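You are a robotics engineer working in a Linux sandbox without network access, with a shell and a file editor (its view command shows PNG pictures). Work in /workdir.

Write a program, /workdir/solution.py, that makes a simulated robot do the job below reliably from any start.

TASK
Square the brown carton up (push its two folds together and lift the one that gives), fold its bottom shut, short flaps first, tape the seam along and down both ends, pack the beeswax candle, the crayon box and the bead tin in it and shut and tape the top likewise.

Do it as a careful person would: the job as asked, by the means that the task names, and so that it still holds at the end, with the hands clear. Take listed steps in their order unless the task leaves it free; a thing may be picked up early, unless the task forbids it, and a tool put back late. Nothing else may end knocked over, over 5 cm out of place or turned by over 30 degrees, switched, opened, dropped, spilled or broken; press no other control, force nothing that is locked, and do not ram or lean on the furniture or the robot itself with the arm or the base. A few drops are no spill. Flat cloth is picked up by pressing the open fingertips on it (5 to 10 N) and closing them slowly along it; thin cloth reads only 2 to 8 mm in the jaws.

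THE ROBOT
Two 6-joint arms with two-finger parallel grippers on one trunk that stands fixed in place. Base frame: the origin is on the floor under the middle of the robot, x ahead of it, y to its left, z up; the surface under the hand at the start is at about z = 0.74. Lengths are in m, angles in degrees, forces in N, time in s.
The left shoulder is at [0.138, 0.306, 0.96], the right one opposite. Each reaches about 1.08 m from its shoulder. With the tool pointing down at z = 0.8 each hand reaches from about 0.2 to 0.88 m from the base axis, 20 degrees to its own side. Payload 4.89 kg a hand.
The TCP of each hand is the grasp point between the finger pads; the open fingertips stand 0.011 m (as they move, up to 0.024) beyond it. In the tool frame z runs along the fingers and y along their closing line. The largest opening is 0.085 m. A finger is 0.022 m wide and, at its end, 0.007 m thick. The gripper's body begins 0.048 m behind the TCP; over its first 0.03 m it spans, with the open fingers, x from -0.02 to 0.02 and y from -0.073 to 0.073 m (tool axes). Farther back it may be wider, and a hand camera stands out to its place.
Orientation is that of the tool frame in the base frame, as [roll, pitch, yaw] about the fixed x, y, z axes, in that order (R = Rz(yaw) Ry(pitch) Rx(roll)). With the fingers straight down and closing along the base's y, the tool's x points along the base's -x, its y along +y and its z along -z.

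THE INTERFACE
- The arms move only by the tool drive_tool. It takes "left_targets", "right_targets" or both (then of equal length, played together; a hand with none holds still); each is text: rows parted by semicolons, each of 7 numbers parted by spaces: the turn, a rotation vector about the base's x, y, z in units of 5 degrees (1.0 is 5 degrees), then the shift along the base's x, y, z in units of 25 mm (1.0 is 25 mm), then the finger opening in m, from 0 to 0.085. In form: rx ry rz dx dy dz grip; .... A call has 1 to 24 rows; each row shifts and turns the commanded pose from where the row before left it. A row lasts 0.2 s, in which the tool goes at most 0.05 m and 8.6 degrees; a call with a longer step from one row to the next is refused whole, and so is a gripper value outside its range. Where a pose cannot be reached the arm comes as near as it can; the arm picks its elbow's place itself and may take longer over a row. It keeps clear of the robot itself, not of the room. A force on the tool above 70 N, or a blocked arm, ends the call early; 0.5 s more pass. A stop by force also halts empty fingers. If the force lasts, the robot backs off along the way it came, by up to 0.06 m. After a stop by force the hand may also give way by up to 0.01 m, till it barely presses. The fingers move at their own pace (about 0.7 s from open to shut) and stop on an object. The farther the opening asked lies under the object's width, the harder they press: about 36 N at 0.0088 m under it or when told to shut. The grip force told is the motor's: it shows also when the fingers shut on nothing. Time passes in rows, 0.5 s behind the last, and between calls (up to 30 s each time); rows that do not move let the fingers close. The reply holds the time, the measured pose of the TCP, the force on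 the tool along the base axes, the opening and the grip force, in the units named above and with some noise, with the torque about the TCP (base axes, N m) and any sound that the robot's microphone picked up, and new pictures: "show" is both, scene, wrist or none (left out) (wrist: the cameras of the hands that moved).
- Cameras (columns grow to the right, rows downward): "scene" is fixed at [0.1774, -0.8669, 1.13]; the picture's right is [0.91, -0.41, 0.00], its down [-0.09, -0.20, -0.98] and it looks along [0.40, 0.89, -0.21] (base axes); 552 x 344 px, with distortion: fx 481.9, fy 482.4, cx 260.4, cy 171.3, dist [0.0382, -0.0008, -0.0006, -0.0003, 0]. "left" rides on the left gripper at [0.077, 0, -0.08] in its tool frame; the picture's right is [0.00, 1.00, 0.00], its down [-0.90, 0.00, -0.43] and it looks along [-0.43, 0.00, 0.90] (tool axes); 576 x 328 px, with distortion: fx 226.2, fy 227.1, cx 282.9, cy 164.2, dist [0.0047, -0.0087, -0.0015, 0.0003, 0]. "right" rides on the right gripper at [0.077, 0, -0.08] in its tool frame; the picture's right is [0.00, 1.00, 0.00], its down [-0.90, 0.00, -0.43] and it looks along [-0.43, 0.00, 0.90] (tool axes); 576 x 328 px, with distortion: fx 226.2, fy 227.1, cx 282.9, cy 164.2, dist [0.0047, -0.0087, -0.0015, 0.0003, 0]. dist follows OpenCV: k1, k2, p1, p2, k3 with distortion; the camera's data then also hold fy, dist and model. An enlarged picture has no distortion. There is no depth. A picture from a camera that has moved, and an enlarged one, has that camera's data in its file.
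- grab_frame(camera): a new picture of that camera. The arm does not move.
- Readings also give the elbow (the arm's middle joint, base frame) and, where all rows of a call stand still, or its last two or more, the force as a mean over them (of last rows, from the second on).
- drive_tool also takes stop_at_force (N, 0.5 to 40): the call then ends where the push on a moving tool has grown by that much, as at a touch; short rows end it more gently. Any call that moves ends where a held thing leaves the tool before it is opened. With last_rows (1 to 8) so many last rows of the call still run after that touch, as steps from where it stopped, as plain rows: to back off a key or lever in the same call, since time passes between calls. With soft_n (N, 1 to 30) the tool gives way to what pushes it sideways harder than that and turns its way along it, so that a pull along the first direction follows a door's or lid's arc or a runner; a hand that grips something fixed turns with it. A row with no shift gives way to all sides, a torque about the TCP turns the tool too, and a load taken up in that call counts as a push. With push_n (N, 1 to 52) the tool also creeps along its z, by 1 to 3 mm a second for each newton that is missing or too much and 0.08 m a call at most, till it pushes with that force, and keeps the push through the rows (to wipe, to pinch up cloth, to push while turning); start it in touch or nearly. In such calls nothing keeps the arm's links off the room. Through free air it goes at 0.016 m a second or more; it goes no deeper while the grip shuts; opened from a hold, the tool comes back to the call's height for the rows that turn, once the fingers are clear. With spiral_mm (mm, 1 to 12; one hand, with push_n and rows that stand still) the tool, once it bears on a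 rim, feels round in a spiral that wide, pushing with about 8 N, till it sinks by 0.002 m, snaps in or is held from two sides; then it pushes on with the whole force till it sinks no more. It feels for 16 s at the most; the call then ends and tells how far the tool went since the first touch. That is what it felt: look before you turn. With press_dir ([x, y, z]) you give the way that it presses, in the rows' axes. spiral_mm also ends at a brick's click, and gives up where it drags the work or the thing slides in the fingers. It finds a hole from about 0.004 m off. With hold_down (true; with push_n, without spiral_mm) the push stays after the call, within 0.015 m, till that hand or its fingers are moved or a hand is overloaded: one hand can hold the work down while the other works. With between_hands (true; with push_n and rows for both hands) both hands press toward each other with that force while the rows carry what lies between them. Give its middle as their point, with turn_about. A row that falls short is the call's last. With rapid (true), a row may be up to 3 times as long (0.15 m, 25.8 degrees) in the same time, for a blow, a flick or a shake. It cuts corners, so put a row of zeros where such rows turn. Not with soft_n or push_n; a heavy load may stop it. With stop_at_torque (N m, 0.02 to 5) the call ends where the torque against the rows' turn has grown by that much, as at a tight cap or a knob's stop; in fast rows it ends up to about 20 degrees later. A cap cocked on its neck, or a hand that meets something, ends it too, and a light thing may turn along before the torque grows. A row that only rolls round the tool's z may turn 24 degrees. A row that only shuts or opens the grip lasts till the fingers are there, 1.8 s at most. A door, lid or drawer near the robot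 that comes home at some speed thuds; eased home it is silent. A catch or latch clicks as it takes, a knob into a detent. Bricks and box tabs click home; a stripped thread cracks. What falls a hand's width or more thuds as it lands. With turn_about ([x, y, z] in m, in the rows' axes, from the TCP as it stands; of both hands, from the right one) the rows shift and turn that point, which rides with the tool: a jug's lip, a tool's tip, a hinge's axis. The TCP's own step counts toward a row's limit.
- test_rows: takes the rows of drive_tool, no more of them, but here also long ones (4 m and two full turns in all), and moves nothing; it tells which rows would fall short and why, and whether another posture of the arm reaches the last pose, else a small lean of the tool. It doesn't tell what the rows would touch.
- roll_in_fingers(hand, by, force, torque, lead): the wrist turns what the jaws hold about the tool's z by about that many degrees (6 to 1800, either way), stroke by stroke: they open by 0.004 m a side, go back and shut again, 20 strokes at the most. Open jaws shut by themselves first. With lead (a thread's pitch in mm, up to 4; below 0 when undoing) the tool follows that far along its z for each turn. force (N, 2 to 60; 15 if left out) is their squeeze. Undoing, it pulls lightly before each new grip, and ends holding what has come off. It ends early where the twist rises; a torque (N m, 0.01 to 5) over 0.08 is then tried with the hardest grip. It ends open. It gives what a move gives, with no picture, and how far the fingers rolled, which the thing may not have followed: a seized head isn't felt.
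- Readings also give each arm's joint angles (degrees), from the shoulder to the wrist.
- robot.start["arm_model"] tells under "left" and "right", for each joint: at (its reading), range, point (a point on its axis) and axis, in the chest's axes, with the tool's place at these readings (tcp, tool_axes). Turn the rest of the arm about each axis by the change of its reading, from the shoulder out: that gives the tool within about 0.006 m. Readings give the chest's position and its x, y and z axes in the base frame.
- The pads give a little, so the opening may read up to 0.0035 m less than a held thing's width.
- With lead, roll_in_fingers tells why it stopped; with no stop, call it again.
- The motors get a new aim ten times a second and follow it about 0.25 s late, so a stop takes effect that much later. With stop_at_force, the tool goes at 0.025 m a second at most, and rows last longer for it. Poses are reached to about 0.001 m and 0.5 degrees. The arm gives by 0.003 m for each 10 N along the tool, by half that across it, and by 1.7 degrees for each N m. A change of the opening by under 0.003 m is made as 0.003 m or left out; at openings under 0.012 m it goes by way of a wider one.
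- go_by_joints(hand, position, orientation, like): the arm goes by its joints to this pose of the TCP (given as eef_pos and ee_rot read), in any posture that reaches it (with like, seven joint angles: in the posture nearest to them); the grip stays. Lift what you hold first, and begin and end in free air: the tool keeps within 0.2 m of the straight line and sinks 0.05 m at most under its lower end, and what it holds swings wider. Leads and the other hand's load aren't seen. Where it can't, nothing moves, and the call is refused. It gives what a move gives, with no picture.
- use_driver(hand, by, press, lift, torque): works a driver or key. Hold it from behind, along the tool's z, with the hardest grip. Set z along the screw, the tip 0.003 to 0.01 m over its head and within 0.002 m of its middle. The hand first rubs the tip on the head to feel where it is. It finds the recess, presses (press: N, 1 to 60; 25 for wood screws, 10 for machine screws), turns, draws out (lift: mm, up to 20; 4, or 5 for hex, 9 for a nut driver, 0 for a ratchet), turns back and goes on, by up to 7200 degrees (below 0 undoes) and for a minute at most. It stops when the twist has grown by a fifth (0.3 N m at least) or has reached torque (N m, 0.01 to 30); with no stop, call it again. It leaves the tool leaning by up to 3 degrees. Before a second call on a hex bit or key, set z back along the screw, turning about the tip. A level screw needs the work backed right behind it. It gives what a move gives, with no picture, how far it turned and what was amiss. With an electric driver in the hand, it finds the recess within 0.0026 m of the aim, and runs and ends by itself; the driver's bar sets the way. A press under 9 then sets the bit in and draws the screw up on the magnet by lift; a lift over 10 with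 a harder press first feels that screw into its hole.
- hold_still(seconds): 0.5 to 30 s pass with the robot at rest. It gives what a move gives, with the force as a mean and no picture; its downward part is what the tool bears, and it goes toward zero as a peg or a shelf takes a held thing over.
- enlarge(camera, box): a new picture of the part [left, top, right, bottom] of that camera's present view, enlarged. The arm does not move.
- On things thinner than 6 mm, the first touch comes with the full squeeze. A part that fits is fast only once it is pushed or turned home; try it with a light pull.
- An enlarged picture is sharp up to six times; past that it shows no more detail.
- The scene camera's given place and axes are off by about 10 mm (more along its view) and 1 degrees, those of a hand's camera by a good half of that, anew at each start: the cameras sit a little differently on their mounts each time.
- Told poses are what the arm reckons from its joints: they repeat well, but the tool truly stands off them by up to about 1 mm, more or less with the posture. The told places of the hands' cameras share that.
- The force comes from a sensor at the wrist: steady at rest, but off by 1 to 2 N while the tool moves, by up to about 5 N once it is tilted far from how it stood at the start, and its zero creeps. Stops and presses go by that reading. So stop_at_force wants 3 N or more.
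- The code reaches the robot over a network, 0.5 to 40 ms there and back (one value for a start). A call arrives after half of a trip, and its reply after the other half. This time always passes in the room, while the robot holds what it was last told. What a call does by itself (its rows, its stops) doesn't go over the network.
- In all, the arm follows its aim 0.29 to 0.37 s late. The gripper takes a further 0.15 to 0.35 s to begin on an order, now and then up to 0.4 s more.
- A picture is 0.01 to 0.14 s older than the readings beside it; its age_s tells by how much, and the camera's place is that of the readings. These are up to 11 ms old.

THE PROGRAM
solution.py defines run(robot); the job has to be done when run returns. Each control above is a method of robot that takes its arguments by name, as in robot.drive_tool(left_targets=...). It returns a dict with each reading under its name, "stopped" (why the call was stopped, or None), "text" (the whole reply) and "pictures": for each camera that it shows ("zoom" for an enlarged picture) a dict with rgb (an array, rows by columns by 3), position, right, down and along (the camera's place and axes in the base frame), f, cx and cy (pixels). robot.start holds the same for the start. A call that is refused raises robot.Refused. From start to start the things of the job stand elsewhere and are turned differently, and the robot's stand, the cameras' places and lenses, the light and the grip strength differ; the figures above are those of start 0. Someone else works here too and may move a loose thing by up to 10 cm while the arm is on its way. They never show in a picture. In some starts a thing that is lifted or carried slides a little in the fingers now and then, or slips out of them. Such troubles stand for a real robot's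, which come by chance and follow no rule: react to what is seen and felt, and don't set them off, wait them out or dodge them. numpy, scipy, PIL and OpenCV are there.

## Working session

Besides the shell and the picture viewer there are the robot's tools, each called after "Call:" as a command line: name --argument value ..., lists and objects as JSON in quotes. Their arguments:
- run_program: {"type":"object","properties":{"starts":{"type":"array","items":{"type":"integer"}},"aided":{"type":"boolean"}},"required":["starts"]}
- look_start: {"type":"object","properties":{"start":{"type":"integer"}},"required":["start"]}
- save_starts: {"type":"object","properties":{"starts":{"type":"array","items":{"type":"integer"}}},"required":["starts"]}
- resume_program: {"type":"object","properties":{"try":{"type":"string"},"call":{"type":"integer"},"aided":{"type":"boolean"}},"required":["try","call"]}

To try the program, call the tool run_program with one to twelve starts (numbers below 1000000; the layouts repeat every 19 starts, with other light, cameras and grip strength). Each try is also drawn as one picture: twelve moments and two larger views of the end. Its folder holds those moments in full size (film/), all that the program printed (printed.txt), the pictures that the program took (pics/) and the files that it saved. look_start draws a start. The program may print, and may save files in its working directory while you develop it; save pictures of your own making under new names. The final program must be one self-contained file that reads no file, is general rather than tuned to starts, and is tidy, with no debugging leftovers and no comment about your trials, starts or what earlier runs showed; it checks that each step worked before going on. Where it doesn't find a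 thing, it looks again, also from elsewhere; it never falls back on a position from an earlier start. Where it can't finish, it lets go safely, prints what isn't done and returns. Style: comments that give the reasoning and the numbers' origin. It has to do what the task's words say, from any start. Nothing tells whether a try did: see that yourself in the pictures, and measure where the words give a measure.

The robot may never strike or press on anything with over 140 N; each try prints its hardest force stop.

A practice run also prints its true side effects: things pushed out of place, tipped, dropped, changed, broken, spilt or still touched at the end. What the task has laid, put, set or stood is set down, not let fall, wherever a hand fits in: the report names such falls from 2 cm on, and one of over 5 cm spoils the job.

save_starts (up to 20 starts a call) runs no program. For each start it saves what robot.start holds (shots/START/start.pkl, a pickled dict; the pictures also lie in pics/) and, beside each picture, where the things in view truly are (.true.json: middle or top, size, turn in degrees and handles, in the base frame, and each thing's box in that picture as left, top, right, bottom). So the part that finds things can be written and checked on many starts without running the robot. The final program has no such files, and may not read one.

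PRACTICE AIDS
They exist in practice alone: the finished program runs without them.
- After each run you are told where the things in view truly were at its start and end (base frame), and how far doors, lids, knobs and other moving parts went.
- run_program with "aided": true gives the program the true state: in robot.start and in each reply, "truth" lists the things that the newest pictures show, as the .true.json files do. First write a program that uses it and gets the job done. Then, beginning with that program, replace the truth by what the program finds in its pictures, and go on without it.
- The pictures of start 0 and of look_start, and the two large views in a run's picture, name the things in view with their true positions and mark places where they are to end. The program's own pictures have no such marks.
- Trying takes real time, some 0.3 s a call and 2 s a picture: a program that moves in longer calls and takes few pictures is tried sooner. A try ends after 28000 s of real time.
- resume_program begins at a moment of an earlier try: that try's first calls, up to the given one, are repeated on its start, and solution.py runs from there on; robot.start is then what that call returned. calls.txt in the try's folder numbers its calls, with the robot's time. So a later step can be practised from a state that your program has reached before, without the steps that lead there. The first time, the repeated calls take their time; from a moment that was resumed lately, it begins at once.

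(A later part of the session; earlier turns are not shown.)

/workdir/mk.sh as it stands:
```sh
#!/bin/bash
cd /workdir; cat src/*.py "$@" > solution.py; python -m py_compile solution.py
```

```bash
cd /workdir; sed -n 381,740p src/i_job.py
```

```text
        """A function that tells how far points are from all that stands around a thing."""
        def gaps(points):
            carton = from_box(points, self.carton, (0.112, 0.077), 0.178 if 'top' in self.state else 0.23, thing is not GUN)
            if thing is GUN:
                return np.minimum(carton, self.room.gaps(points))
            # On the map the goods and their board are one patch, so they are taken one by one instead.
            others = [from_box(points, self.places[other], (0.0425, 0.025) if other is CRAYONS else (0.023, 0.023), 0.043)
                      for other in GOODS if other is not thing]
            return np.min([carton, self.room.gaps(points, -0.1), *others], axis=0)
        return gaps

    # -- the tape gun

    def gun_ease(self, places, hand='right', poses=(at_gun(TAKEN), at_gun(HELD))):
        way = [(p + height * Z, R, opening) for p, R, _ in poses for height, opening in ((0.004, 0.05), (0.07, 0.085), (0.17, 0.085))]
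        return self.room.ease(places, gaps=self.gaps_around(GUN), **{hand: way})

    def place_for_gun(self, hand, pose, margin=-0.03):
        """The free place nearest to the gun's home at which a hand takes this pose, and the gun is easy to take for taping.

        The gun keeps margin from the table's edge, and leaves the site free.
        """
        moves = box(*[np.arange(-0.24, 0.241, 0.015)] * 2, range(-180, 180, 10))
        body = all_placed(self.gun_home + moves, np.concatenate(GUN_BODY)[::6])
        room = np.min([self.gaps_around(GUN)(body), from_box(body, self.site, (0.13, 0.11), 0.2),
                       self.room.lookup(self.room.to_edge, body) - margin], axis=(0, 2))
        moves = moves[room > min(0.01, room.max() - 0.002)]
        ease, taking = self.gun_ease(self.gun_home + moves, hand, [pose]), self.gun_ease(self.gun_home + moves)
        best = np.argmax(5 * np.minimum(ease, 0.5) + np.clip(taking, -1, 0.6) - np.linalg.norm(moves * [1, 1, 0.002], axis=1))
        log('place for gun', hand, self.gun_home + moves[best], moves[best], ease[best], taking[best])
        return self.gun_home + moves[best]

    def lift_gun(self, hand='right', height=Worker.HIGH):
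        self.arms.rise(hand, 0.06, 0.008)
        self.arms.rise(hand, height)
        self.arms.travel(**{hand: self.above(hand, self.arms.aim[hand], height)})

    def lay_gun_better(self):
        """Bring the gun nearer to lying well. The right hand also tips a fallen one; the left only fetches it."""
        lie, here = self.lies[GUN], self.places[GUN]
        ease, hand, grasp = max(((self.gun_ease(here, hand, [grasp])[0], hand, grasp) for hand in HANDS[::-1]
                                 for grasp in at_handle(lie)), key=lambda option: min(option[0], 0.4))
        log('lay better', LIES[GUN].index(lie), ease, hand, grasp[1][:, 2], grasp[1][:, 0])
        if ease < 0.1 and self.make_way():
            return
        if ease < -0.7:
            raise Failed('no hand gets at the tape gun')
        if hand == 'right' and lie is not GUN:
            pose = tipped(lie, grasp)
            place = self.place_for_gun(hand, pose, 0.04)
        else:
            pose = grasp[0], turn(Y, -3) @ grasp[1], 0.0        # it sags in the fingers
            place = self.place_for_gun(hand, pose)
        height = 0.13 if np.all(np.abs(wrap(place - here)) < (0.1, 0.1, 30)) else self.HIGH
        self.grip(GUN, hand, lambda place: on(place, grasp))
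        self.lift_gun(hand, height)
        self.set_down(hand, on(place, pose), height)
        self.places[GUN] = place

    def lay_gun_right(self):
        """Find the gun. If it has fallen, or lies awkwardly, lay it so that it can be taken for taping."""
        self.room.mark_gun(None)
        for _ in range(7):
            self.locate(GUN)
            if self.lies[GUN] is GUN and self.gun_ease(self.places[GUN])[0] > 0.3:
                return
            self.lay_gun_better()
        raise Failed('the tape gun does not lie so that it can be taken')

    def grip_gun(self):
        self.gun_rest = self.place_for_gun('right', at_gun(HELD))
        self.grip(GUN, 'right', lambda place: on(place, at_gun(TAKEN)))
        self.arms.loads['right'] = GUN, on(self.gun_rest, at_gun(HELD))

    def put_gun_back(self):
        self.set_down('right', self.arms.loads['right'][1])
        self.places[GUN] = self.gun_rest.copy()

    def gun_rests(self):
        off = self.places[GUN] - self.gun_rest
        return self.lies[GUN] is GUN and np.hypot(*off[:2]) < 0.02 and abs(wrap(off[2])) < 10

    def tidy_gun(self):
        if not self.gun_rests():
            self.lay_gun_right()
            self.grip_gun()
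            self.lift_gun()
            self.put_gun_back()

    def gun_is_back(self):
        self.locate(GUN)
        self.room.mark_gun(self.places[GUN])
        return self.gun_rests()

    # -- taping

    def measure_hold(self, top):
        """See how the gun sits in the fingers. Tape does not catch under a roller that is 3 degrees askew."""
        beside, behind = on(self.carton, before_taping(top))
        self.arms.travel(right=self.above('right', self.arms.loads['right'][1], self.HIGH))
        self.arms.travel(right=beside)
        self.arms.move(0.035, right=behind)
        views = self.eyes.look_from(left=on(self.carton, facing_gun(top)))
        self.check_unmoved(views, (0.018, 0.006, 2.5))
        hold, confirmed = fit(views, partial(gun_in_hand, self.arms.pose('right')), HELD, (0.008, 0.004, 5), (16, 10, 6, 3, 2))
        log('hold', hold, confirmed)
        if confirmed < 0.4 or np.any(np.abs(hold - HELD) > (0.02, 0.01, 9)):
            raise Failed('the tape gun does not sit in the fingers as it should')
        self.arms.loads['right'] = GUN, on(self.gun_rest, at_gun(hold))
        return hold

    def lay_tape(self, end):
        """Roll the tape up the far wall, along the seam and down the near wall, while the left hand holds the carton.

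        Tape sticks from 4 N on, and much more than 6 N would pry the gun out of the fingers. The gun may
        slide in them, so where its roller stands is felt anew on the carton's top.
        """
        frame, top, arms, away = self.carton, RIM[end] + 0.0045, self.arms, level(self.carton[2])
        (far_dive, lean), (near_dive, towards) = (
            self.easiest(frame, variants, partial(taping_ends, RIM[end], part)) for part, variants in enumerate(TAPINGS))
        hold = self.measure_hold(top)

        def roller(x, z, dive):
            return on(frame, with_roller(np.array([x, 0, top + z]), dive, hold))

        def seam(x, z, facing, dive, force=6, more=0.0):
            return on(frame, on_seam(x, top + z, facing, dive, force, hold - more * X))

        def feel_top(x, dive, first, idle):
            told = self.bear(6, first, idle, -Z, right=lambda f: seam(x, 0, 90, dive, more=0.001 * (6 - f)))['right']
            return 0.001 * (told - 6) * X

        def roll_wall(side, dive, heights, force, idle):
            told = force
            for z in heights:
                arms.move(0.005, right=seam(side * 0.114, z, 90 - 90 * side, dive, told))
                told = self.bear(force, told, idle, -side * away, right=partial(seam, side * 0.114, z, 90 - 90 * side, dive))['right']
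            return told

        def pressing(pose):
            return lambda force: on(frame, shifted(pose, -0.00065 * force * Z))

        flaps, side = on_both_flaps(top, lean), beside_seam(top, towards)
        arms.move(0.03, rest=2, left=on(frame, shifted(flaps, 0.065 * Z)))
        idle = self.idle()
        arms.move(0.01, left=pressing(flaps)(16))
        self.bear(13, 16, idle, -Z, left=pressing(flaps))
        log('variants', far_dive, lean, near_dive, towards)

        # The far wall. Tape that has caught is heard as it comes off the roll; else it is pressed harder.
        arms.move(0.015, rest=2, right=[roller(0.14, 0.02, 85), roller(0.139, -0.02, far_dive), roller(0.138, -0.06, far_dive)])
        probe('beside')
        idle = self.idle()
        for force in (5.7, 7):
            rips = arms.rips
            told = roll_wall(1, far_dive, (-0.06, -0.04, -0.02), force, idle)
            arms.move(0.005, right=[seam(0.114, 0.002, 0, far_dive, told), roller(0.132, 0.006, far_dive)])
            if arms.rips > rips + 1:
                break
            arms.move(0.012, right=[roller(0.136, 0, far_dive), roller(0.136, -0.06, far_dive)])
        else:
            raise Failed('the tape does not catch')

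        # The top. Once its far part is taped, the left hand changes over to beside the seam.
        arms.move(0.008, 4, right=[roller(0.13, 0.024, 80), roller(0.115, 0.028, 68), roller(0.102, 0.026, 60)])
        hold += feel_top(0.102, 60, -2, idle)
        arms.move(0.006, right=seam(0.045, 0, 90, 60))
        hold += feel_top(0.045, 60, 6, idle)
        arms.move(0.015, left=[on(frame, shifted(flaps, by)) for by in ([0, 0, 0.012], [-0.04, 0, 0.05], [-0.04, 0.14, 0.07])])
        arms.travel(left=on(frame, shifted(side, 0.05 * Z + 0.1 * Y)))
        arms.move(0.006, right=seam(-0.02, 0, 90, 50))
        arms.move(0.02, rest=2, left=on(frame, shifted(side, 0.02 * Z)))
        self.bear(13, 13, self.idle(), -Z, left=pressing(side))
        hold += feel_top(-0.03, 48, 6, idle)
        arms.move(0.006, right=[seam(-0.06, 0, 90, 42), seam(-0.09, 0, 90, near_dive + 6)])
        hold += feel_top(-0.09, near_dive + 6, 6, idle)
        log('slid', hold)

        # The near wall. The roller swings wide round the edge, where it would wedge.
        arms.move(0.005, rest=2, right=[seam(-0.106, 0, 90, near_dive + 4), *(roller(x, z, near_dive) for x, z in (
            (-0.115, 0.013), (-0.126, 0.009), (-0.135, -0.001), (-0.137, -0.009)))])
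        roll_wall(-1, near_dive, (-0.009, -0.025, -0.042, -0.06), 6, self.idle())
        probe('near')
        self.taped.append(end)

        # The tape parts when the gun is drawn 0.1 away from where it sticks.
        arms.move(0.012, right=[roller(-0.143, -0.06, near_dive), roller(-0.143, 0.02, near_dive + 7), roller(-0.13, 0.08, 55)])
        arms.move(0.015, left=on(frame, shifted(side, 0.06 * Z)))

    def tape(self, end):
        self.lay_gun_right()
        if self.keep_at_site():
            self.lay_gun_right()
        self.grip_gun()
        self.carton_is(self.state)
        log('STEP gun')
        self.lift_gun()
        self.lay_tape(end)
        self.put_gun_back()

    def is_taped(self, end):
        """Whether tape is seen every 2 cm along the seam, and 4 cm down both ends.

        It gleams when seen against the light, so the top is looked at from both ends.
        """
        top = RIM[end] + 0.0045
        self.carton_is(end + ' shut')
        if end not in self.taped:
            return False
        self.taped.remove(end)
        views = list(self.views)
        for side in (-1, 1):
            def poses(lean):
                pose = over_end(top, side, lean)
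                return [shifted(pose, -0.11 * side * X + (top + 0.16 - pose[0][2]) * Z), pose]

            hand, lean = self.easiest(self.carton, list(itertools.product(HANDS, (0, 15))), lambda v: {v[0]: poses(v[1])})
            self.park(OTHER[hand])
            for pose in on(self.carton, poses(lean)):
                views += self.eyes.look_from(**{hand: pose})
            self.arms.rise(hand, top + 0.15)
        spots = [([x, 0, top], Z) for x in np.linspace(-0.1, 0.1, 11)]
        spots += [([side * 0.114, 0, top - down], side * X) for side in (-1, 1) for down in (0.016, 0.028, 0.04)]
        contrasts = np.max([[tape_contrast(view, self.carton, *spot) for spot in spots] for view in views], axis=0)
        log('tape', np.round(contrasts.min(axis=1), 2))
        if contrasts.min() > 0.2:       # bare card gives up to 0.1, tape 0.3 to 1.4
            self.state = end + ' shut'
        return contrasts.min() > 0.2

    # -- packing

    def grasp_ease(self, thing, hand, frames, lean, off):
        way = [shifted(at_goods(lean, off), height * Z) for height in (0.004, 0.1, 0.2)]
        return self.room.ease(frames, gaps=self.gaps_around(thing), **{hand: way})

    def best_grasp(self, thing, hands, leans, off):
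        """The first way to take one of the goods that is easy, or else the easiest: (ease, hand, lean, turn)."""
        turns = np.array((0, 180) if len(self.lies[thing].headings) > 1 else range(-180, 180, 10))
        options = []
        for lean, hand in itertools.product(leans, hands):
            ease = self.grasp_ease(thing, hand, self.places[thing][:3] + turns[:, None] * Z, lean, off)
            options.append((ease.max(), hand, lean, turns[ease.argmax()]))
        log('grasp', thing.name, options)
        return max(options, key=lambda option: min(option[0], 0.5))

    def take(self, thing, hand, lean, turned, off):
        """Pick one of the goods up. It is gripped as high as if it stood on the board, wherever it stands."""
        p, R, _ = shifted(at_goods(lean, off), BOARD * Z)
        opening = self.lies[thing].width - 0.006        # a firm grip, but less than the hardest
        self.grip(thing, hand, lambda place: on(place[:3] + turned * Z, (p, R, opening)), CARRY)
        self.arms.rise(hand, CARRY)

    def packing_hands(self, thing):
        x, lean, off = SLOTS[thing]
        way = [shifted(at_goods(lean, off), x * X + height * Z) for height in (0, 0.2)]
        ease = {hand: self.room.ease(self.carton, **{hand: way})[0] for hand in HANDS}
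        return [hand for hand in HANDS if ease[hand] >= min(0.5, max(ease.values()))]

    def bring_near(self, thing):
        """Fetch a thing that can't be taken as it has to be for packing, and set it down where it can."""
        _, hand, lean, turned = self.best_grasp(thing, HANDS, (0, 20, 30, 40, 48), 0)
        spots = self.carton + box(*[np.arange(-0.3, 0.31, 0.02)] * 2, range(-100, 101, 20))
        local = np.abs((spots - self.carton) @ turn(Z, self.carton[2]))[:, :2]
        spots = spots[((local - [0.114, 0.0785]).max(axis=1) > 0.07) & (self.room.lookup(self.room.to_things, spots) > 0.06)
                      & (self.room.lookup(self.room.to_edge, spots) > 0.05)]
        ease = np.minimum(self.grasp_ease(thing, hand, spots, lean, 0), np.max(
            [self.grasp_ease(thing, h, spots, *SLOTS[thing][1:]) for h in self.packing_hands(thing)], axis=0))
        spot = spots[np.argmax(np.minimum(ease, 0.8) - np.linalg.norm((spots - self.places[thing][:3])[:, :2], axis=1))]
        log('bring near', thing.name, hand, lean, spot, ease.max())
        self.take(thing, hand, lean, turned, 0)
        self.set_down(hand, (*on(spot, shifted(at_goods(lean), 0.004 * Z))[:2], self.arms.aim[hand][2]), CARRY)
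        self.places[thing] = np.r_[spot, 0]
        self.locate(thing)

    def pack(self, thing):
        x, lean, off = SLOTS[thing]
        self.keep_at_site()
        self.locate(thing)
        if self.best_grasp(thing, self.packing_hands(thing), (lean,), off)[0] < 0.1:
            self.bring_near(thing)
        _, hand, _, turned = self.best_grasp(thing, self.packing_hands(thing), (lean,), off)
        self.take(thing, hand, lean, turned, off)
        width = self.lies[thing].width

        def at(x, height, opening=width - 0.006):
            return (*on(self.carton, shifted(at_goods(lean, off), x * X + height * Z))[:2], opening)

        entry = x - 0.015 * np.sign(x) * (abs(x) > 0.03)
        self.check_unmoved(self.eyes.look_from(**{hand: self.above(hand, at(entry, 0), CARRY)}))
        self.arms.move(0.025, **{hand: [at(entry, 0.07), at(x, 0.05)]}, rest=1)
        self.lower(hand, at(x, 0.01), width + 0.008)
        self.arms.move(0.02, **{hand: [at(x, 0.05, width + 0.008), at(entry, 0.07, width + 0.008)]})
        self.arms.rise(hand, self.HIGH)
        self.places[thing] = np.r_[self.carton + x * level(self.carton[2]), 0.0075]
        self.packed.append(thing)

    def is_packed(self, thing):
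        """Whether the thing has been set down in the carton and is seen there."""
        if thing in self.packed:
            hand = self.packing_hands(thing)[0]
            view, = self.eyes.look_from(**{hand: self.eyes.viewpoint(hand, self.carton, 0.05, 0.42, self.carton[2])})
            _, place, sure = self.eyes.recognise(view, thing, self.places[thing])
            if sure < SURE or np.any(np.abs((place[:3] - self.carton) @ turn(Z, self.carton[2]))[:2] > (0.1, 0.065)):
                self.packed.remove(thing)
        return self.carton_is('top open') and thing in self.packed

    # -- the whole job

    def steps(self):
        """Each step's name, what is done, and the check that it has worked."""
        def closing(end):
            return [(f'fold the {end}', partial(self.fold, end), partial(self.carton_is, end + ' folded')),
                    (f'tape the {end}', partial(self.tape, end), partial(self.is_taped, end)),
                    (f'put the gun back after taping the {end}', self.tidy_gun, self.gun_is_back)]

        def rolled(name, before, after, state):
            return name, partial(self.roll_over, before, after), partial(self.carton_is, state)

        return [('find the things', self.look_around, lambda: self.site is not None),
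                ('square the carton', self.square, partial(self.carton_is, 'squared')),
                rolled('stand it bottom up', 0.1135, 0.126, 'bottom open'), *closing('bottom'),
                rolled('turn it on its end', 0.126, 0.1135, 'on its end'), rolled('stand it upright', 0.1135, 0.0555, 'top open'),
                *[(f'pack the {thing.name}', partial(self.pack, thing), partial(self.is_packed, thing)) for thing in GOODS],
                *closing('top')]

    def attempt(self, name, action):
        """What an action or a check returns; after a mishap, None."""
        try:
            return action()
        except Failed as mishap:
            print(f'{name}: {mishap}')
            log('MISHAP', name, mishap)
            self.recover()

    def do(self, name, action, worked):
        for _ in range(5):
            self.attempt(name, action)
            if self.attempt(name, worked):
                return
        raise Failed('five attempts have failed')


def run(robot):
    job = Job(robot)
    steps = job.steps()
    try:
        while steps:
            job.do(*steps[0])
            del steps[0]
        print('The carton is packed, and taped at its bottom and its top.')
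    except Exception as reason:         # whatever it is, the hands must not stay loaded
        print(f'Given up: {reason}. Not done: {"; ".join(name for name, *_ in steps)}.')
        job.let_go()
    if job.site is not None:
        with contextlib.suppress(Failed):
            job.park(*HANDS)
```

```bash
cd /workdir; tail -3 dev/e37.py; ./mk.sh dev/hook.py dev/e36.py; tail -2 solution.py; diff dev/e36.py dev/e37.py
```

```text
    job.park(*HANDS); log('DONE'); print('DONE')
NB,NT,SPAN=2,2,2.3
BEGIN='tape the bottom'
    job.park(*HANDS); log('DONE'); print('DONE')
NB,NT,SPAN=2,2,2.3
36a37
> BEGIN='tape the bottom'
```

Call:
run_program --starts '[57,58,59,60,61,63,84,66,69,89,73,75]' --aided true

```text
start 57: the program ran to its end; ended at 504 s after 304 calls; force stops 0; side effects: parcel gun on the floor; picture: runs/061_start57/film.png
truly, at the start (base frame, m): brown carton middle [0.681, 0.166, 0.742], turned -95.0 degrees; beeswax candle middle [0.693, 0.388, 0.765], turned -3.0 degrees; brown carton inside top [0.636, 0.169, 0.818], turned -95.0 degrees; crayon box middle [0.697, 0.475, 0.763], turned -3.0 degrees; bead tin middle [0.701, 0.563, 0.763], turned -3.0 degrees; brown carton back bottom flap middle [0.58, 0.024, 0.751], turned to 0.0 degrees (shut 90.0, open 0.0); brown carton right bottom flap middle [0.581, -0.012, 0.744], turned to -0.0 degrees (shut 90.0, open 0.0); brown carton back wall middle [0.668, 0.016, 0.751], turned to 178.0 degrees (shut 90.0, open 0.0); brown carton front bottom flap middle [0.592, 0.173, 0.742], turned to 0.0 degrees (shut 90.0, open 0.0); brown carton back top flap middle [0.757, 0.009, 0.751], turned to 0.0 degrees (shut 90.0, open 0.0); brown carton left bottom flap middle [0.599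, 0.208, 0.748], turned to 0.0 degrees (shut 90.0, open 0.0); brown carton left wall middle [0.684, 0.201, 0.748], turned to 2.0 degrees (shut 90.0, open 0.0); blue tape gun middle [0.707, -0.202, 0.769], turned -1.0 degrees; brown carton front top flap middle [0.769, 0.158, 0.742], turned to 0.0 degrees (shut 90.0, open 0.0); brown carton left top flap middle [0.768, 0.194, 0.748], turned to 0.0 degrees (shut 90.0, open 0.0); red project board middle [0.697, 0.475, 0.744], turned -3.0 degrees
truly, at the end (base frame, m): brown carton middle [0.663, 0.314, 0.866], turned 168.0 degrees; beeswax candle middle [0.693, 0.388, 0.765], turned -3.0 degrees; brown carton inside top [0.647, 0.239, 0.911], turned 168.0 degrees; crayon box middle [0.697, 0.475, 0.763], turned -3.0 degrees; bead tin middle [0.701, 0.563, 0.763], turned -3.0 degrees; brown carton right bottom flap middle [0.572, 0.253, 0.913], turned to 90.0 degrees (shut 90.0, open 0.0); brown carton front bottom flap middle [0.655, 0.276, 0.917], turned to 90.3 degrees (shut 90.0, open 0.0); brown carton right wall middle [0.534, 0.262, 0.866], turned to 87.4 degrees (shut 90.0, open 0.0)
truly, parts that move: brown carton back bottom flap turns from 90 (shut) to 0 (open) degrees: 0 at the start, 0 to 90.3 on the way, 90.1 at the end; brown carton right bottom flap turns from 90 (shut) to 0 (open) degrees: -0 at the start, -0 to 99.8 on the way, 90 at the end; brown carton back wall turns from 90 (shut) to 0 (open) degrees: 178 at the start, 45 to 178 on the way, 92.6 at the end; brown carton front bottom flap turns from 90 (shut) to 0 (open) degrees: 0 at the start, 0 to 90.3 on the way, 90.3 at the end; brown carton back top flap turns from 90 (shut) to 0 (open) degrees: 0 at the start, -1.5 to 6.3 on the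 way, -1.5 at the end; brown carton left bottom flap turns from 90 (shut) to 0 (open) degrees: 0 at the start, 0 to 97.5 on the way, 90 at the end; brown carton left wall turns from 90 (shut) to 0 (open) degrees: 2 at the start, 2 to 135.1 on the way, 87.4 at the end; brown carton front top flap turns from 90 (shut) to 0 (open) degrees: 0 at the start, -0.8 to 3.5 on the way, 0.9 at the end
tape the bottom: the tape gun has slipped out of the fingers
put the gun back after taping the bottom: the tape gun is not to be seen
put the gun back after taping the bottom: the tape gun is not to be seen
put the gun back after taping the bottom: the tape gun is not to be seen
put the gun back after taping the bottom: the tape gun is not to be seen
put the gun back after taping the bottom: the tape gun is not to be seen
put the gun back after taping the bottom: the tape gun is not to be seen
put the gun back after taping the bottom: the tape gun is not to be seen
put the gun back after taping the bottom: the tape gun is not to be seen
put the gun back after taping the bottom: the tape gun is not to be seen
put the gun back after taping the bottom: the tape gun is not to be seen
"solution.py", line 1976, in main
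    job.do(*step)
    ~~~~~~^^^^^^^
  File "solution.py", line 1838, in do
    raise Failed('five attempts have failed')
<run_path>.Failed: five attempts have failed

start 58: the program ran to its end; ended at 416 s after 246 calls; force stops 0; side effects: parcel gun on the floor; picture: runs/061_start58/film.png
truly, at the start (base frame, m): brown carton middle [0.643, 0.218, 0.742], turned -104.0 degrees; beeswax candle middle [0.634, 0.462, 0.765], turned -80.0 degrees; brown carton inside top [0.6, 0.228, 0.818], turned -104.0 degrees; crayon box middle [0.721, 0.477, 0.763], turned -80.0 degrees; bead tin middle [0.808, 0.491, 0.763], turned -80.0 degrees; brown carton back bottom flap middle [0.522, 0.093, 0.751], turned to 0.0 degrees (shut 90.0, open 0.0); brown carton back wall middle [0.608, 0.072, 0.751], turned to 178.0 degrees (shut 90.0, open 0.0); brown carton right bottom flap middle [0.517, 0.058, 0.744], turned to -0.0 degrees (shut 90.0, open 0.0); brown carton right wall middle [0.6, 0.038, 0.744], turned to 2.0 degrees (shut 90.0, open 0.0); brown carton back top flap middle [0.694, 0.051, 0.751], turned to 0.0 degrees (shut 90.0, open 0.0); brown carton right top flap middle [0.682, 0.018, 0.744], turned to -0.0 degrees (shut 90.0, open 0.0); brown carton front bottom flap middle [0.557, 0.239, 0.742], turned to 0.1 degrees (shut 90.0, open 0.0); brown carton left bottom flap middle [0.569, 0.272, 0.748], turned to 0.0 degrees (shut 90.0, open 0.0); brown carton left wall middle [0.651, 0.252, 0.748], turned to 2.0 degrees (shut 90.0, open 0.0); brown carton front top flap middle [0.729, 0.197, 0.742], turned to 0.1 degrees (shut 90.0, open 0.0); brown carton left top flap middle [0.734, 0.232, 0.748], turned to 0.0 degrees (shut 90.0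, open 0.0)
truly, at the end (base frame, m): brown carton middle [0.592, 0.204, 0.866], turned -177.0 degrees; beeswax candle middle [0.634, 0.462, 0.765], turned -80.0 degrees; brown carton inside top [0.596, 0.127, 0.911], turned -177.0 degrees; crayon box middle [0.721, 0.477, 0.763], turned -80.0 degrees; bead tin middle [0.808, 0.491, 0.763], turned -80.0 degrees; red project board middle [0.721, 0.477, 0.744], turned -80.0 degrees
truly, parts that move: brown carton back bottom flap turns from 90 (shut) to 0 (open) degrees: 0 at the start, 0 to 90 on the way, 89.7 at the end; brown carton back wall turns from 90 (shut) to 0 (open) degrees: 178 at the start, 45 to 178 on the way, 91.4 at the end; brown carton right bottom flap turns from 90 (shut) to 0 (open) degrees: -0 at the start, -0 to 99.4 on the way, 89.8 at the end; brown carton right wall turns from 90 (shut) to 0 (open) degrees: 2 at the start, 2 to 135 on the way, 88.6 at the end; brown carton back top flap turns from 90 (shut) to 0 (open) degrees: 0 at the start, 0 to 4 on the way, 0.2 at the end; brown carton right top flap turns from 90 (shut) to 0 (open) degrees: -0 at the start, -0 to -0 on the way, 0 at the end; brown carton front bottom flap turns from 90 (shut) to 0 (open) degrees: 0.1 at the start, 0.1 to 90.1 on the way, 90.1 at the end; brown carton left bottom flap turns from 90 (shut) to 0 (open) degrees: 0 at the start, 0 to 96.8 on the way, 89.8 at the end
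tape the bottom: the tape gun has slipped out of the fingers
put the gun back after taping the bottom: no hand gets at the tape gun
put the gun back after taping the bottom: no hand gets at the tape gun
put the gun back after taping the bottom: no hand gets at the tape gun
put the gun back after taping the bottom: no hand gets at the tape gun
put the gun back after taping the bottom: no hand gets at the tape gun
"solution.py", line 1976, in main
    job.do(*step)
    ~~~~~~^^^^^^^
  File "solution.py", line 1838, in do
    raise Failed('five attempts have failed')
<run_path>.Failed: five attempts have failed

start 59: the program ran to its end; ended at 493 s after 282 calls; force stops 0; side effects: none; picture: runs/061_start59/film.png
truly, at the start (base frame, m): brown carton middle [0.644, 0.095, 0.742], turned -68.0 degrees; beeswax candle middle [0.725, 0.379, 0.765], turned 108.0 degrees; brown carton inside top [0.603, 0.078, 0.818], turned -68.0 degrees; crayon box middle [0.641, 0.352, 0.763], turned 108.0 degrees; bead tin middle [0.557, 0.324, 0.763], turned 108.0 degrees; brown carton back bottom flap middle [0.619, -0.078, 0.751], turned to 0.0 degrees (shut 90.0, open 0.0); brown carton right bottom flap middle [0.636, -0.109, 0.744], turned to -0.0 degrees (shut 90.0, open 0.0); brown carton back wall middle [0.701, -0.044, 0.751], turned to 178.0 degrees (shut 90.0, open 0.0); brown carton front bottom flap middle [0.562, 0.061, 0.742], turned to 0.0 degrees (shut 90.0, open 0.0); brown carton right wall middle [0.715, -0.077, 0.744], turned to 2.0 degrees (shut 90.0, open 0.0); brown carton left bottom flap middle [0.552, 0.095, 0.748], turned to 0.0 degrees (shut 90.0, open 0.0); blue tape gun middle [0.654, -0.254, 0.769], turned 0.0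 degrees; brown carton left wall middle [0.631, 0.127, 0.748], turned to 2.0 degrees (shut 90.0, open 0.0); red project board middle [0.641, 0.352, 0.744], turned 108.0 degrees; brown carton back top flap middle [0.784, -0.01, 0.751], turned to 0.0 degrees (shut 90.0, open 0.0); brown carton right top flap middle [0.793, -0.044, 0.744], turned to -0.0 degrees (shut 90.0, open 0.0)
truly, at the end (base frame, m): brown carton middle [0.758, 0.459, 0.769], turned -119.0 degrees; beeswax candle middle [0.725, 0.38, 0.765], turned 108.0 degrees; crayon box middle [0.644, 0.363, 0.763], turned 109.0 degrees; bead tin middle [0.558, 0.325, 0.763], turned 108.0 degrees
truly, parts that move: brown carton back bottom flap turns from 90 (shut) to 0 (open) degrees: 0 at the start, 0 to 90.1 on the way, 89.8 at the end; brown carton right bottom flap turns from 90 (shut) to 0 (open) degrees: -0 at the start, -0 to 98.9 on the way, 89.7 at the end; brown carton back wall turns from 90 (shut) to 0 (open) degrees: 178 at the start, 45 to 178 on the way, 92.6 at the end; brown carton front bottom flap turns from 90 (shut) to 0 (open) degrees: 0 at the start, 0 to 90.1 on the way, 90.1 at the end; brown carton right wall turns from 90 (shut) to 0 (open) degrees: 2 at the start, 2 to 135 on the way, 87.4 at the end; brown carton left bottom flap turns from 90 (shut) to 0 (open) degrees: 0 at the start, 0 to 96.1 on the way, 89.7 at the end; brown carton left wall turns from 90 (shut) to 0 (open) degrees: 2 at the start, 2 to 135.1 on the way, 87.4 at the end; brown carton back top flap turns from 90 (shut) to 0 (open) degrees: 0 at the start, 0 to 6.2 on the way, 1.5 at the end
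tape the bottom: the tape gun has slipped out of the fingers
tape the bottom: the carton does not stand as it should
tape the bottom: the carton does not stand as it should
tape the bottom: the carton does not stand as it should
tape the bottom: the carton does not stand as it should
tape the bottom: the carton does not stand as it should
tape the bottom: the carton does not stand as it should
tape the bottom: the carton does not stand as it should
tape the bottom: the carton does not stand as it should
tape the bottom: the carton does not stand as it should
"solution.py", line 1976, in main
    job.do(*step)
    ~~~~~~^^^^^^^
  File "solution.py", line 1838, in do
    raise Failed('five attempts have failed')
<run_path>.Failed: five attempts have failed

start 60: the program ran to its end; ended at 247 s after 141 calls; force stops 0; side effects: none; picture: runs/061_start60/film.png
truly, at the start (base frame, m): brown carton middle [0.686, 0.165, 0.742], turned -118.0 degrees; beeswax candle middle [0.698, 0.406, 0.765], turned -91.0 degrees; brown carton inside top [0.647, 0.186, 0.818], turned -118.0 degrees; crayon box middle [0.786, 0.404, 0.763], turned -91.0 degrees; bead tin middle [0.873, 0.402, 0.763], turned -91.0 degrees; brown carton back wall middle [0.615, 0.033, 0.751], turned to 178.0 degrees (shut 90.0, open 0.0); brown carton right bottom flap middle [0.524, 0.042, 0.744], turned to -0.0 degrees (shut 90.0, open 0.0); brown carton back bottom flap middle [0.537, 0.075, 0.751], turned to 0.0 degrees (shut 90.0, open 0.0); brown carton back top flap middle [0.694, -0.009, 0.751], turned to 0.0 degrees (shut 90.0, open 0.0); blue tape gun middle [0.642, -0.238, 0.769], turned -13.0 degrees; brown carton front bottom flap middle [0.608, 0.207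, 0.742], turned to 0.0 degrees (shut 90.0, open 0.0); brown carton front top flap middle [0.764, 0.123, 0.742], turned to 0.0 degrees (shut 90.0, open 0.0); brown carton left wall middle [0.703, 0.196, 0.748], turned to 2.0 degrees (shut 90.0, open 0.0); brown carton left bottom flap middle [0.628, 0.236, 0.748], turned to 0.0 degrees (shut 90.0, open 0.0); brown carton left top flap middle [0.778, 0.156, 0.748], turned to 0.0 degrees (shut 90.0, open 0.0); red project board middle [0.786, 0.404, 0.744], turned -91.0 degrees
truly, at the end (base frame, m): brown carton middle [0.563, 0.157, 0.866], turned 179.0 degrees; beeswax candle middle [0.698, 0.406, 0.765], turned -91.0 degrees; crayon box middle [0.786, 0.404, 0.763], turned -91.0 degrees; bead tin middle [0.873, 0.402, 0.763], turned -91.0 degrees; brown carton back bottom flap middle [0.557, 0.034, 0.941], turned to 52.0 degrees (shut 90.0, open 0.0); brown carton front bottom flap middle [0.563, 0.127, 0.941], turned to 52.1 degrees (shut 90.0, open 0.0); brown carton right bottom flap middle [0.486, 0.08, 0.914], turned to 88.6 degrees (shut 90.0, open 0.0); brown carton left bottom flap middle [0.633, 0.081, 0.914], turned to 88.6 degrees (shut 90.0, open 0.0); brown carton back wall middle [0.556, 0.004, 0.866], turned to 92.1 degrees (shut 90.0, open 0.0); brown carton right wall middle [0.448, 0.082, 0.866], turned to 87.9 degrees (shut 90.0, open 0.0)
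truly, parts that move: brown carton back wall turns from 90 (shut) to 0 (open) degrees: 178 at the start, 45 to 178 on the way, 92.1 at the end; brown carton right bottom flap turns from 90 (shut) to 0 (open) degrees: -0 at the start, -0 to 100.6 on the way, 88.6 at the end; brown carton back bottom flap turns from 90 (shut) to 0 (open) degrees: 0 at the start, 0 to 90 on the way, 52 at the end; brown carton back top flap turns from 90 (shut) to 0 (open) degrees: 0 at the start, 0 to 5.7 on the way, 1.4 at the end; brown carton front bottom flap turns from 90 (shut) to 0 (open) degrees: 0 at the start, 0 to 90 on the way, 52.1 at the end; brown carton front top flap turns from 90 (shut) to 0 (open) degrees: 0 at the start, -0.4 to 3.4 on the way, 1.4 at the end; brown carton left wall turns from 90 (shut) to 0 (open) degrees: 2 at the start, 2 to 135.1 on the way, 87.9 at the end; brown carton left bottom flap turns from 90 (shut) to 0 (open) degrees: 0 at the start, 0 to 95.9 on the way, 88.6 at the end
tape the bottom: the tape gun has slipped out of the fingers
tape the bottom: no hand gets at the tape gun
tape the bottom: no hand gets at the tape gun
tape the bottom: no hand gets at the tape gun
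tape the bottom: no hand gets at the tape gun
"solution.py", line 1976, in main
    job.do(*step)
    ~~~~~~^^^^^^^
  File "solution.py", line 1838, in do
    raise Failed('five attempts have failed')
<run_path>.Failed: five attempts have failed

start 61: the program ran to its end; ended at 505 s after 299 calls; force stops 0; side effects: parcel gun on the floor; picture: runs/061_start61/film.png
truly, at the start (base frame, m): beeswax candle middle [0.56, 0.315, 0.765], turned -50.0 degrees; brown carton inside top [0.666, 0.1, 0.818], turned -104.0 degrees; crayon box middle [0.627, 0.371, 0.763], turned -50.0 degrees; bead tin middle [0.695, 0.428, 0.763], turned -50.0 degrees; brown carton back bottom flap middle [0.585, -0.034, 0.751], turned to 0.0 degrees (shut 90.0, open 0.0); red project board middle [0.627, 0.371, 0.744], turned -50.0 degrees; brown carton right bottom flap middle [0.58, -0.069, 0.744], turned to -0.0 degrees (shut 90.0, open 0.0); brown carton back wall middle [0.671, -0.056, 0.751], turned to 178.0 degrees (shut 90.0, open 0.0); brown carton right wall middle [0.663, -0.091, 0.744], turned to 2.0 degrees (shut 90.0, open 0.0); brown carton front bottom flap middle [0.623, 0.111, 0.742], turned to 0.0 degrees (shut 90.0, open 0.0); brown carton left bottom flap middle [0.635, 0.144, 0.748], turned to 0.0 degrees (shut 90.0, open 0.0); brown carton left wall middle [0.717, 0.123, 0.748], turned to 2.0 degrees (shut 90.0, open 0.0); brown carton back top flap middle [0.758, -0.079, 0.751], turned to 0.0 degrees (shut 90.0, open 0.0); brown carton right top flap middle [0.745, -0.112, 0.744], turned to -0.0 degrees (shut 90.0, open 0.0); brown carton front top flap middle [0.795, 0.067, 0.742], turned to 0.0 degrees (shut 90.0, open 0.0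); brown carton left top flap middle [0.8, 0.102, 0.748], turned to 0.0 degrees (shut 90.0, open 0.0)
truly, at the end (base frame, m): brown carton middle [0.645, 0.175, 0.866], turned 163.0 degrees; beeswax candle middle [0.56, 0.315, 0.765], turned -50.0 degrees; brown carton inside top [0.623, 0.101, 0.911], turned 163.0 degrees; crayon box middle [0.627, 0.371, 0.763], turned -50.0 degrees; bead tin middle [0.695, 0.428, 0.763], turned -50.0 degrees
truly, parts that move: brown carton back bottom flap turns from 90 (shut) to 0 (open) degrees: 0 at the start, 0 to 90 on the way, 89.8 at the end; brown carton right bottom flap turns from 90 (shut) to 0 (open) degrees: -0 at the start, -0 to 98.6 on the way, 89.8 at the end; brown carton back wall turns from 90 (shut) to 0 (open) degrees: 178 at the start, 45 to 178 on the way, 90.6 at the end; brown carton right wall turns from 90 (shut) to 0 (open) degrees: 2 at the start, 2 to 135.1 on the way, 89.4 at the end; brown carton front bottom flap turns from 90 (shut) to 0 (open) degrees: 0 at the start, 0 to 90.1 on the way, 90.1 at the end; brown carton left bottom flap turns from 90 (shut) to 0 (open) degrees: 0 at the start, 0 to 96.2 on the way, 89.8 at the end; brown carton left wall turns from 90 (shut) to 0 (open) degrees: 2 at the start, 2 to 135.1 on the way, 89.4 at the end; brown carton back top flap turns from 90 (shut) to 0 (open) degrees: 0 at the start, 0 to 3.4 on the way, 1 at the end
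tape the bottom: the tape gun has slipped out of the fingers
put the gun back after taping the bottom: the tape gun is not to be seen
put the gun back after taping the bottom: the tape gun is not to be seen
put the gun back after taping the bottom: the tape gun is not to be seen
put the gun back after taping the bottom: the tape gun is not to be seen
put the gun back after taping the bottom: the tape gun is not to be seen
put the gun back after taping the bottom: the tape gun is not to be seen
put the gun back after taping the bottom: the tape gun is not to be seen
put the gun back after taping the bottom: the tape gun is not to be seen
put the gun back after taping the bottom: the tape gun is not to be seen
put the gun back after taping the bottom: the tape gun is not to be seen
"solution.py", line 1976, in main
    job.do(*step)
    ~~~~~~^^^^^^^
  File "solution.py", line 1838, in do
    raise Failed('five attempts have failed')
<run_path>.Failed: five attempts have failed

start 63: the program ran to its end; ended at 378 s after 218 calls; force stops 0; side effects: parcel gun is still touched; picture: runs/061_start63/film.png
truly, at the start (base frame, m): brown carton middle [0.537, 0.183, 0.742], turned -69.0 degrees; beeswax candle middle [0.616, 0.494, 0.765], turned 119.0 degrees; brown carton inside top [0.496, 0.166, 0.818], turned -69.0 degrees; crayon box middle [0.539, 0.451, 0.763], turned 119.0 degrees; bead tin middle [0.462, 0.408, 0.763], turned 119.0 degrees; brown carton back wall middle [0.592, 0.043, 0.751], turned to 178.0 degrees (shut 90.0, open 0.0); brown carton back bottom flap middle [0.509, 0.011, 0.751], turned to 0.0 degrees (shut 90.0, open 0.0); brown carton right wall middle [0.605, 0.01, 0.744], turned to 2.0 degrees (shut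 90.0, open 0.0); brown carton right bottom flap middle [0.526, -0.021, 0.744], turned to -0.0 degrees (shut 90.0, open 0.0); brown carton back top flap middle [0.675, 0.075, 0.751], turned to 0.0 degrees (shut 90.0, open 0.0); brown carton right top flap middle [0.684, 0.041, 0.744], turned to -0.0 degrees (shut 90.0, open 0.0); brown carton front bottom flap middle [0.455, 0.15, 0.742], turned to 0.0 degrees (shut 90.0, open 0.0); blue tape gun middle [0.516, -0.201, 0.769], turned -10.0 degrees; brown carton left wall middle [0.525, 0.215, 0.748], turned to 2.0 degrees (shut 90.0, open 0.0); brown carton left bottom flap middle [0.445, 0.185, 0.748], turned to 0.0 degrees (shut 90.0, open 0.0); brown carton front top flap middle [0.62, 0.215, 0.742], turned to 0.0 degrees (shut 90.0, open 0.0)
truly, at the end (base frame, m): brown carton middle [0.592, 0.321, 0.866], turned 159.0 degrees; beeswax candle middle [0.616, 0.494, 0.765], turned 119.0 degrees; brown carton inside top [0.564, 0.25, 0.911], turned 159.0 degrees; crayon box middle [0.539, 0.451, 0.763], turned 119.0 degrees; bead tin middle [0.462, 0.408, 0.763], turned 119.0 degrees; blue tape gun middle [0.302, -0.069, 0.785], turned -22.0 degrees; brown carton front bottom flap middle [0.578, 0.286, 0.917], turned to 90.0 degrees (shut 90.0, open 0.0); brown carton right bottom flap middle [0.492, 0.276, 0.913], turned to 89.7 degrees (shut 90.0, open 0.0); brown carton right wall middle [0.457, 0.291, 0.866], turned to 87.6 degrees (shut 90.0, open 0.0); red project board middle [0.539, 0.451, 0.744], turned 119.0 degrees; brown carton back bottom flap middle [0.545, 0.216, 0.917], turned to 89.8 degrees (shut 90.0, open 0.0); brown carton left bottom flap middle [0.631, 0.225, 0.913], turned to 89.7 degrees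 (shut 90.0, open 0.0); brown carton front top flap middle [0.592, 0.32, 0.778], turned to 1.2 degrees (shut 90.0, open 0.0); brown carton right top flap middle [0.458, 0.291, 0.782], turned to 0.2 degrees (shut 90.0, open 0.0)
truly, parts that move: brown carton back wall turns from 90 (shut) to 0 (open) degrees: 178 at the start, 45 to 178 on the way, 92.4 at the end; brown carton back bottom flap turns from 90 (shut) to 0 (open) degrees: 0 at the start, 0 to 90.1 on the way, 89.8 at the end; brown carton right wall turns from 90 (shut) to 0 (open) degrees: 2 at the start, 2 to 135.1 on the way, 87.6 at the end; brown carton right bottom flap turns from 90 (shut) to 0 (open) degrees: -0 at the start, -0 to 100.5 on the way, 89.7 at the end; brown carton back top flap turns from 90 (shut) to 0 (open) degrees: 0 at the start, -1 to 4.3 on the way, -1 at the end; brown carton right top flap turns from 90 (shut) to 0 (open) degrees: -0 at the start, -0 to 0.2 on the way, 0.2 at the end; brown carton front bottom flap turns from 90 (shut) to 0 (open) degrees: 0 at the start, 0 to 90.1 on the way, 90 at the end; brown carton left wall turns from 90 (shut) to 0 (open) degrees: 2 at the start, 2 to 135.1 on the way, 87.6 at the end
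tape the bottom: the tape gun has slipped out of the fingers
put the gun back after taping the bottom: the tape gun is not where it was seen
put the gun back after taping the bottom: the fingers do not get down beside the tape gun
put the gun back after taping the bottom: the fingers do not get down beside the tape gun
put the gun back after taping the bottom: the fingers do not get down beside the tape gun
put the gun back after taping the bottom: the tape gun is not where it was seen
"solution.py", line 1976, in main
    job.do(*step)
    ~~~~~~^^^^^^^
  File "solution.py", line 1838, in do
    raise Failed('five attempts have failed')
<run_path>.Failed: five attempts have failed

start 84: the program ran to its end; ended at 612 s after 362 calls; force stops 0; side effects: parcel gun on the floor; picture: runs/061_start84/film.png
truly, at the start (base frame, m): brown carton middle [0.628, -0.371, 0.742], turned -134.0 degrees; beeswax candle middle [0.846, -0.241, 0.765], turned -34.0 degrees; brown carton inside top [0.596, -0.34, 0.818], turned -134.0 degrees; crayon box middle [0.895, -0.168, 0.763], turned -34.0 degrees; bead tin middle [0.944, -0.094, 0.763], turned -34.0 degrees; brown carton back bottom flap middle [0.46, -0.416, 0.751], turned to 0.0 degrees (shut 90.0, open 0.0); brown carton right bottom flap middle [0.438, -0.444, 0.744], turned to -0.0 degrees (shut 90.0, open 0.0); brown carton back wall middle [0.524, -0.478, 0.751], turned to 178.0 degrees (shut 90.0, open 0.0); brown carton front bottom flap middle [0.564, -0.309, 0.742], turned to 0.0 degrees (shut 90.0, open 0.0); brown carton back top flap middle [0.588, -0.54, 0.751], turned to 0.0 degrees (shut 90.0, open 0.0); brown carton left bottom flap middle [0.592, -0.286, 0.748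], turned to 0.0 degrees (shut 90.0, open 0.0); blue tape gun middle [0.432, -0.628, 0.769], turned -48.0 degrees; brown carton left wall middle [0.653, -0.345, 0.748], turned to 2.0 degrees (shut 90.0, open 0.0); brown carton front top flap middle [0.692, -0.432, 0.742], turned to 0.0 degrees (shut 90.0, open 0.0); brown carton left top flap middle [0.714, -0.405, 0.748], turned to 0.0 degrees (shut 90.0, open 0.0); red project board middle [0.895, -0.168, 0.744], turned -34.0 degrees
truly, at the end (base frame, m): brown carton middle [0.659, -0.246, 0.866], turned -179.0 degrees; beeswax candle middle [0.846, -0.241, 0.765], turned -34.0 degrees; brown carton inside top [0.661, -0.323, 0.911], turned -179.0 degrees; crayon box middle [0.895, -0.168, 0.763], turned -34.0 degrees; bead tin middle [0.944, -0.094, 0.763], turned -34.0 degrees; brown carton right bottom flap middle [0.587, -0.325, 0.913], turned to 89.7 degrees (shut 90.0, open 0.0); brown carton back bottom flap middle [0.661, -0.362, 0.917], turned to 89.6 degrees (shut 90.0, open 0.0); brown carton right wall middle [0.549, -0.326, 0.866], turned to 89.6 degrees (shut 90.0, open 0.0); brown carton back wall middle [0.662, -0.4, 0.866], turned to 90.4 degrees (shut 90.0, open 0.0)
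truly, parts that move: brown carton back bottom flap turns from 90 (shut) to 0 (open) degrees: 0 at the start, 0 to 89.8 on the way, 89.6 at the end; brown carton right bottom flap turns from 90 (shut) to 0 (open) degrees: -0 at the start, -0 to 95 on the way, 89.7 at the end; brown carton back wall turns from 90 (shut) to 0 (open) degrees: 178 at the start, 45 to 178 on the way, 90.4 at the end; brown carton front bottom flap turns from 90 (shut) to 0 (open) degrees: 0 at the start, 0 to 89.9 on the way, 89.9 at the end; brown carton back top flap turns from 90 (shut) to 0 (open) degrees: 0 at the start, 0 to 3.5 on the way, -0 at the end; brown carton left bottom flap turns from 90 (shut) to 0 (open) degrees: 0 at the start, 0 to 95.6 on the way, 89.7 at the end; brown carton left wall turns from 90 (shut) to 0 (open) degrees: 2 at the start, 2 to 135.1 on the way, 89.6 at the end; brown carton front top flap turns from 90 (shut) to 0 (open) degrees: 0 at the start, 0 to 3 on the way, 1.6 at the end
tape the bottom: the tape gun has slipped out of the fingers
put the gun back after taping the bottom: the tape gun is not to be seen
put the gun back after taping the bottom: the tape gun is not to be seen
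put the gun back after taping the bottom: the tape gun is not to be seen
put the gun back after taping the bottom: the tape gun is not to be seen
put the gun back after taping the bottom: the tape gun is not to be seen
put the gun back after taping the bottom: the tape gun is not to be seen
put the gun back after taping the bottom: the tape gun is not to be seen
put the gun back after taping the bottom: the tape gun is not to be seen
put the gun back after taping the bottom: the tape gun is not to be seen
put the gun back after taping the bottom: the tape gun is not to be seen
"solution.py", line 1976, in main
    job.do(*step)
    ~~~~~~^^^^^^^
  File "solution.py", line 1838, in do
    raise Failed('five attempts have failed')
<run_path>.Failed: five attempts have failed

start 66: the program ran to its end; ended at 1079 s after 635 calls; force stops 0; side effects: parcel gun on the floor; picture: runs/061_start66/film.png
truly, at the start (base frame, m): beeswax candle middle [0.693, 0.521, 0.765], turned -160.0 degrees; brown carton inside top [0.674, 0.153, 0.818], turned -91.0 degrees; crayon box middle [0.723, 0.438, 0.763], turned -160.0 degrees; bead tin middle [0.753, 0.355, 0.763], turned -160.0 degrees; brown carton back bottom flap middle [0.628, 0.004, 0.751], turned to 0.0 degrees (shut 90.0, open 0.0); brown carton back wall middle [0.717, 0.003, 0.751], turned to 178.0 degrees (shut 90.0, open 0.0); blue tape gun middle [0.725, -0.229, 0.769], turned -1.0 degrees; brown carton back top flap middle [0.806, 0.002, 0.751], turned to 0.0 degrees (shut 90.0, open 0.0); brown carton front bottom flap middle [0.63, 0.154, 0.742], turned to 0.0 degrees (shut 90.0, open 0.0); brown carton left bottom flap middle [0.634, 0.189, 0.748], turned to 0.0 degrees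 (shut 90.0, open 0.0); brown carton left wall middle [0.719, 0.188, 0.748], turned to 2.0 degrees (shut 90.0, open 0.0); brown carton front top flap middle [0.808, 0.152, 0.742], turned to 0.0 degrees (shut 90.0, open 0.0); brown carton left top flap middle [0.804, 0.187, 0.748], turned to 0.0 degrees (shut 90.0, open 0.0); red project board middle [0.723, 0.438, 0.744], turned -160.0 degrees
truly, at the end (base frame, m): brown carton middle [0.665, 0.139, 0.792], turned 1.0 degrees
truly, parts that move: brown carton back bottom flap turns from 90 (shut) to 0 (open) degrees: 0 at the start, 0 to 90 on the way, 90 at the end; brown carton back wall turns from 90 (shut) to 0 (open) degrees: 178 at the start, 45 to 178 on the way, 91.4 at the end; brown carton back top flap turns from 90 (shut) to 0 (open) degrees: 0 at the start, 0 to 90 on the way, 89.7 at the end; brown carton front bottom flap turns from 90 (shut) to 0 (open) degrees: 0 at the start, 0 to 90 on the way, 89.9 at the end; brown carton left bottom flap turns from 90 (shut) to 0 (open) degrees: 0 at the start, 0 to 96.4 on the way, 89.7 at the end; brown carton left wall turns from 90 (shut) to 0 (open) degrees: 2 at the start, 2 to 135.1 on the way, 88.6 at the end; brown carton front top flap turns from 90 (shut) to 0 (open) degrees: 0 at the start, -0.6 to 90.1 on the way, 90.1 at the end; brown carton left top flap turns from 90 (shut) to 0 (open) degrees: 0 at the start, 0 to 97.6 on the way, 89.8 at the end
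tape the bottom: the tape gun has slipped out of the fingers
tape the bottom: the tape gun has slipped out of the fingers
tape the bottom: the tape gun is not where it was seen
tape the bottom: a thing does not come to rest where it should
tape the top: the tape gun has slipped out of the fingers
put the gun back after taping the top: the tape gun is not to be seen
put the gun back after taping the top: the tape gun is not to be seen
put the gun back after taping the top: the tape gun is not to be seen
put the gun back after taping the top: the tape gun is not to be seen
put the gun back after taping the top: the tape gun is not to be seen
put the gun back after taping the top: the tape gun is not to be seen
put the gun back after taping the top: the tape gun is not to be seen
put the gun back after taping the top: the tape gun is not to be seen
put the gun back after taping the top: the tape gun is not to be seen
put the gun back after taping the top: the tape gun is not to be seen
"solution.py", line 1976, in main
    job.do(*step)
    ~~~~~~^^^^^^^
  File "solution.py", line 1838, in do
    raise Failed('five attempts have failed')
<run_path>.Failed: five attempts have failed

start 69: the program ran to its end; ended at 1145 s after 645 calls; force stops 0; side effects: none; picture: runs/061_start69/film.png
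truly, at the start (base frame, m): brown carton middle [0.552, 0.066, 0.742], turned -73.0 degrees; beeswax candle middle [0.5, 0.478, 0.765], turned -137.0 degrees; brown carton inside top [0.51, 0.053, 0.818], turned -73.0 degrees; crayon box middle [0.559, 0.413, 0.763], turned -137.0 degrees; bead tin middle [0.619, 0.348, 0.763], turned -137.0 degrees; brown carton back wall middle [0.596, -0.077, 0.751], turned to 178.0 degrees (shut 90.0, open 0.0); brown carton back bottom flap middle [0.511, -0.103, 0.751], turned to 0.0 degrees (shut 90.0, open 0.0); brown carton left wall middle [0.542, 0.1, 0.748], turned to 2.0 degrees (shut 90.0, open 0.0); brown carton front bottom flap middle [0.467, 0.041, 0.742], turned to 0.0 degrees (shut 90.0, open 0.0); brown carton back top flap middle [0.681, -0.051, 0.751], turned to 0.0 degrees (shut 90.0, open 0.0); brown carton right wall middle [0.606, -0.111, 0.744], turned to 2.0 degrees (shut 90.0, open 0.0); brown carton left bottom flap middle [0.461, 0.075, 0.748], turned to 0.0 degrees (shut 90.0, open 0.0); brown carton front top flap middle [0.637, 0.092, 0.742], turned to 0.0 degrees (shut 90.0, open 0.0); brown carton right bottom flap middle [0.525, -0.135, 0.744], turned to -0.0 degrees (shut 90.0, open 0.0); brown carton left top flap middle [0.623, 0.125, 0.748], turned to 0.0 degrees (shut 90.0, open 0.0); red project board middle [0.559, 0.413, 0.744], turned -137.0 degrees
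truly, at the end (base frame, m): brown carton middle [0.543, 0.13, 0.792], turned 0.0 degrees; red project board middle [0.559, 0.413, 0.744], turned -137.0 degrees; pink t-shirt middle [0.761, -0.457, 0.772], its own corners (two of the hem, then the upper outer ends) [[0.659, -0.484, 0.742], [0.748, -0.499, 0.741], [0.834, -0.529, 0.743], [0.721, -0.367, 0.741]], the middle of its top edge [0.857, -0.423, 0.749], 23% lying open; blue tape gun middle [0.615, -0.255, 0.769], turned 5.0 degrees
truly, parts that move: brown carton back wall turns from 90 (shut) to 0 (open) degrees: 178 at the start, 45 to 178 on the way, 92.6 at the end; brown carton back bottom flap turns from 90 (shut) to 0 (open) degrees: 0 at the start, -0.5 to 90 on the way, 90 at the end; brown carton left wall turns from 90 (shut) to 0 (open) degrees: 2 at the start, 2 to 135.1 on the way, 87.4 at the end; brown carton front bottom flap turns from 90 (shut) to 0 (open) degrees: 0 at the start, 0 to 90.1 on the way, 89.9 at the end; brown carton back top flap turns from 90 (shut) to 0 (open) degrees: 0 at the start, 0 to 90.2 on the way, 89.8 at the end; brown carton right wall turns from 90 (shut) to 0 (open) degrees: 2 at the start, 2 to 135.1 on the way, 87.4 at the end; brown carton left bottom flap turns from 90 (shut) to 0 (open) degrees: 0 at the start, 0 to 95.8 on the way, 89.7 at the end; brown carton front top flap turns from 90 (shut) to 0 (open) degrees: 0 at the start, -0.8 to 90.2 on the way, 90.1 at the end
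tape the bottom: the tape gun has slipped out of the fingers
tape the bottom: the tape gun has slipped out of the fingers
tape the top: the tape gun has slipped out of the fingers
tape the top: the tape gun is not where it was seen
DONE

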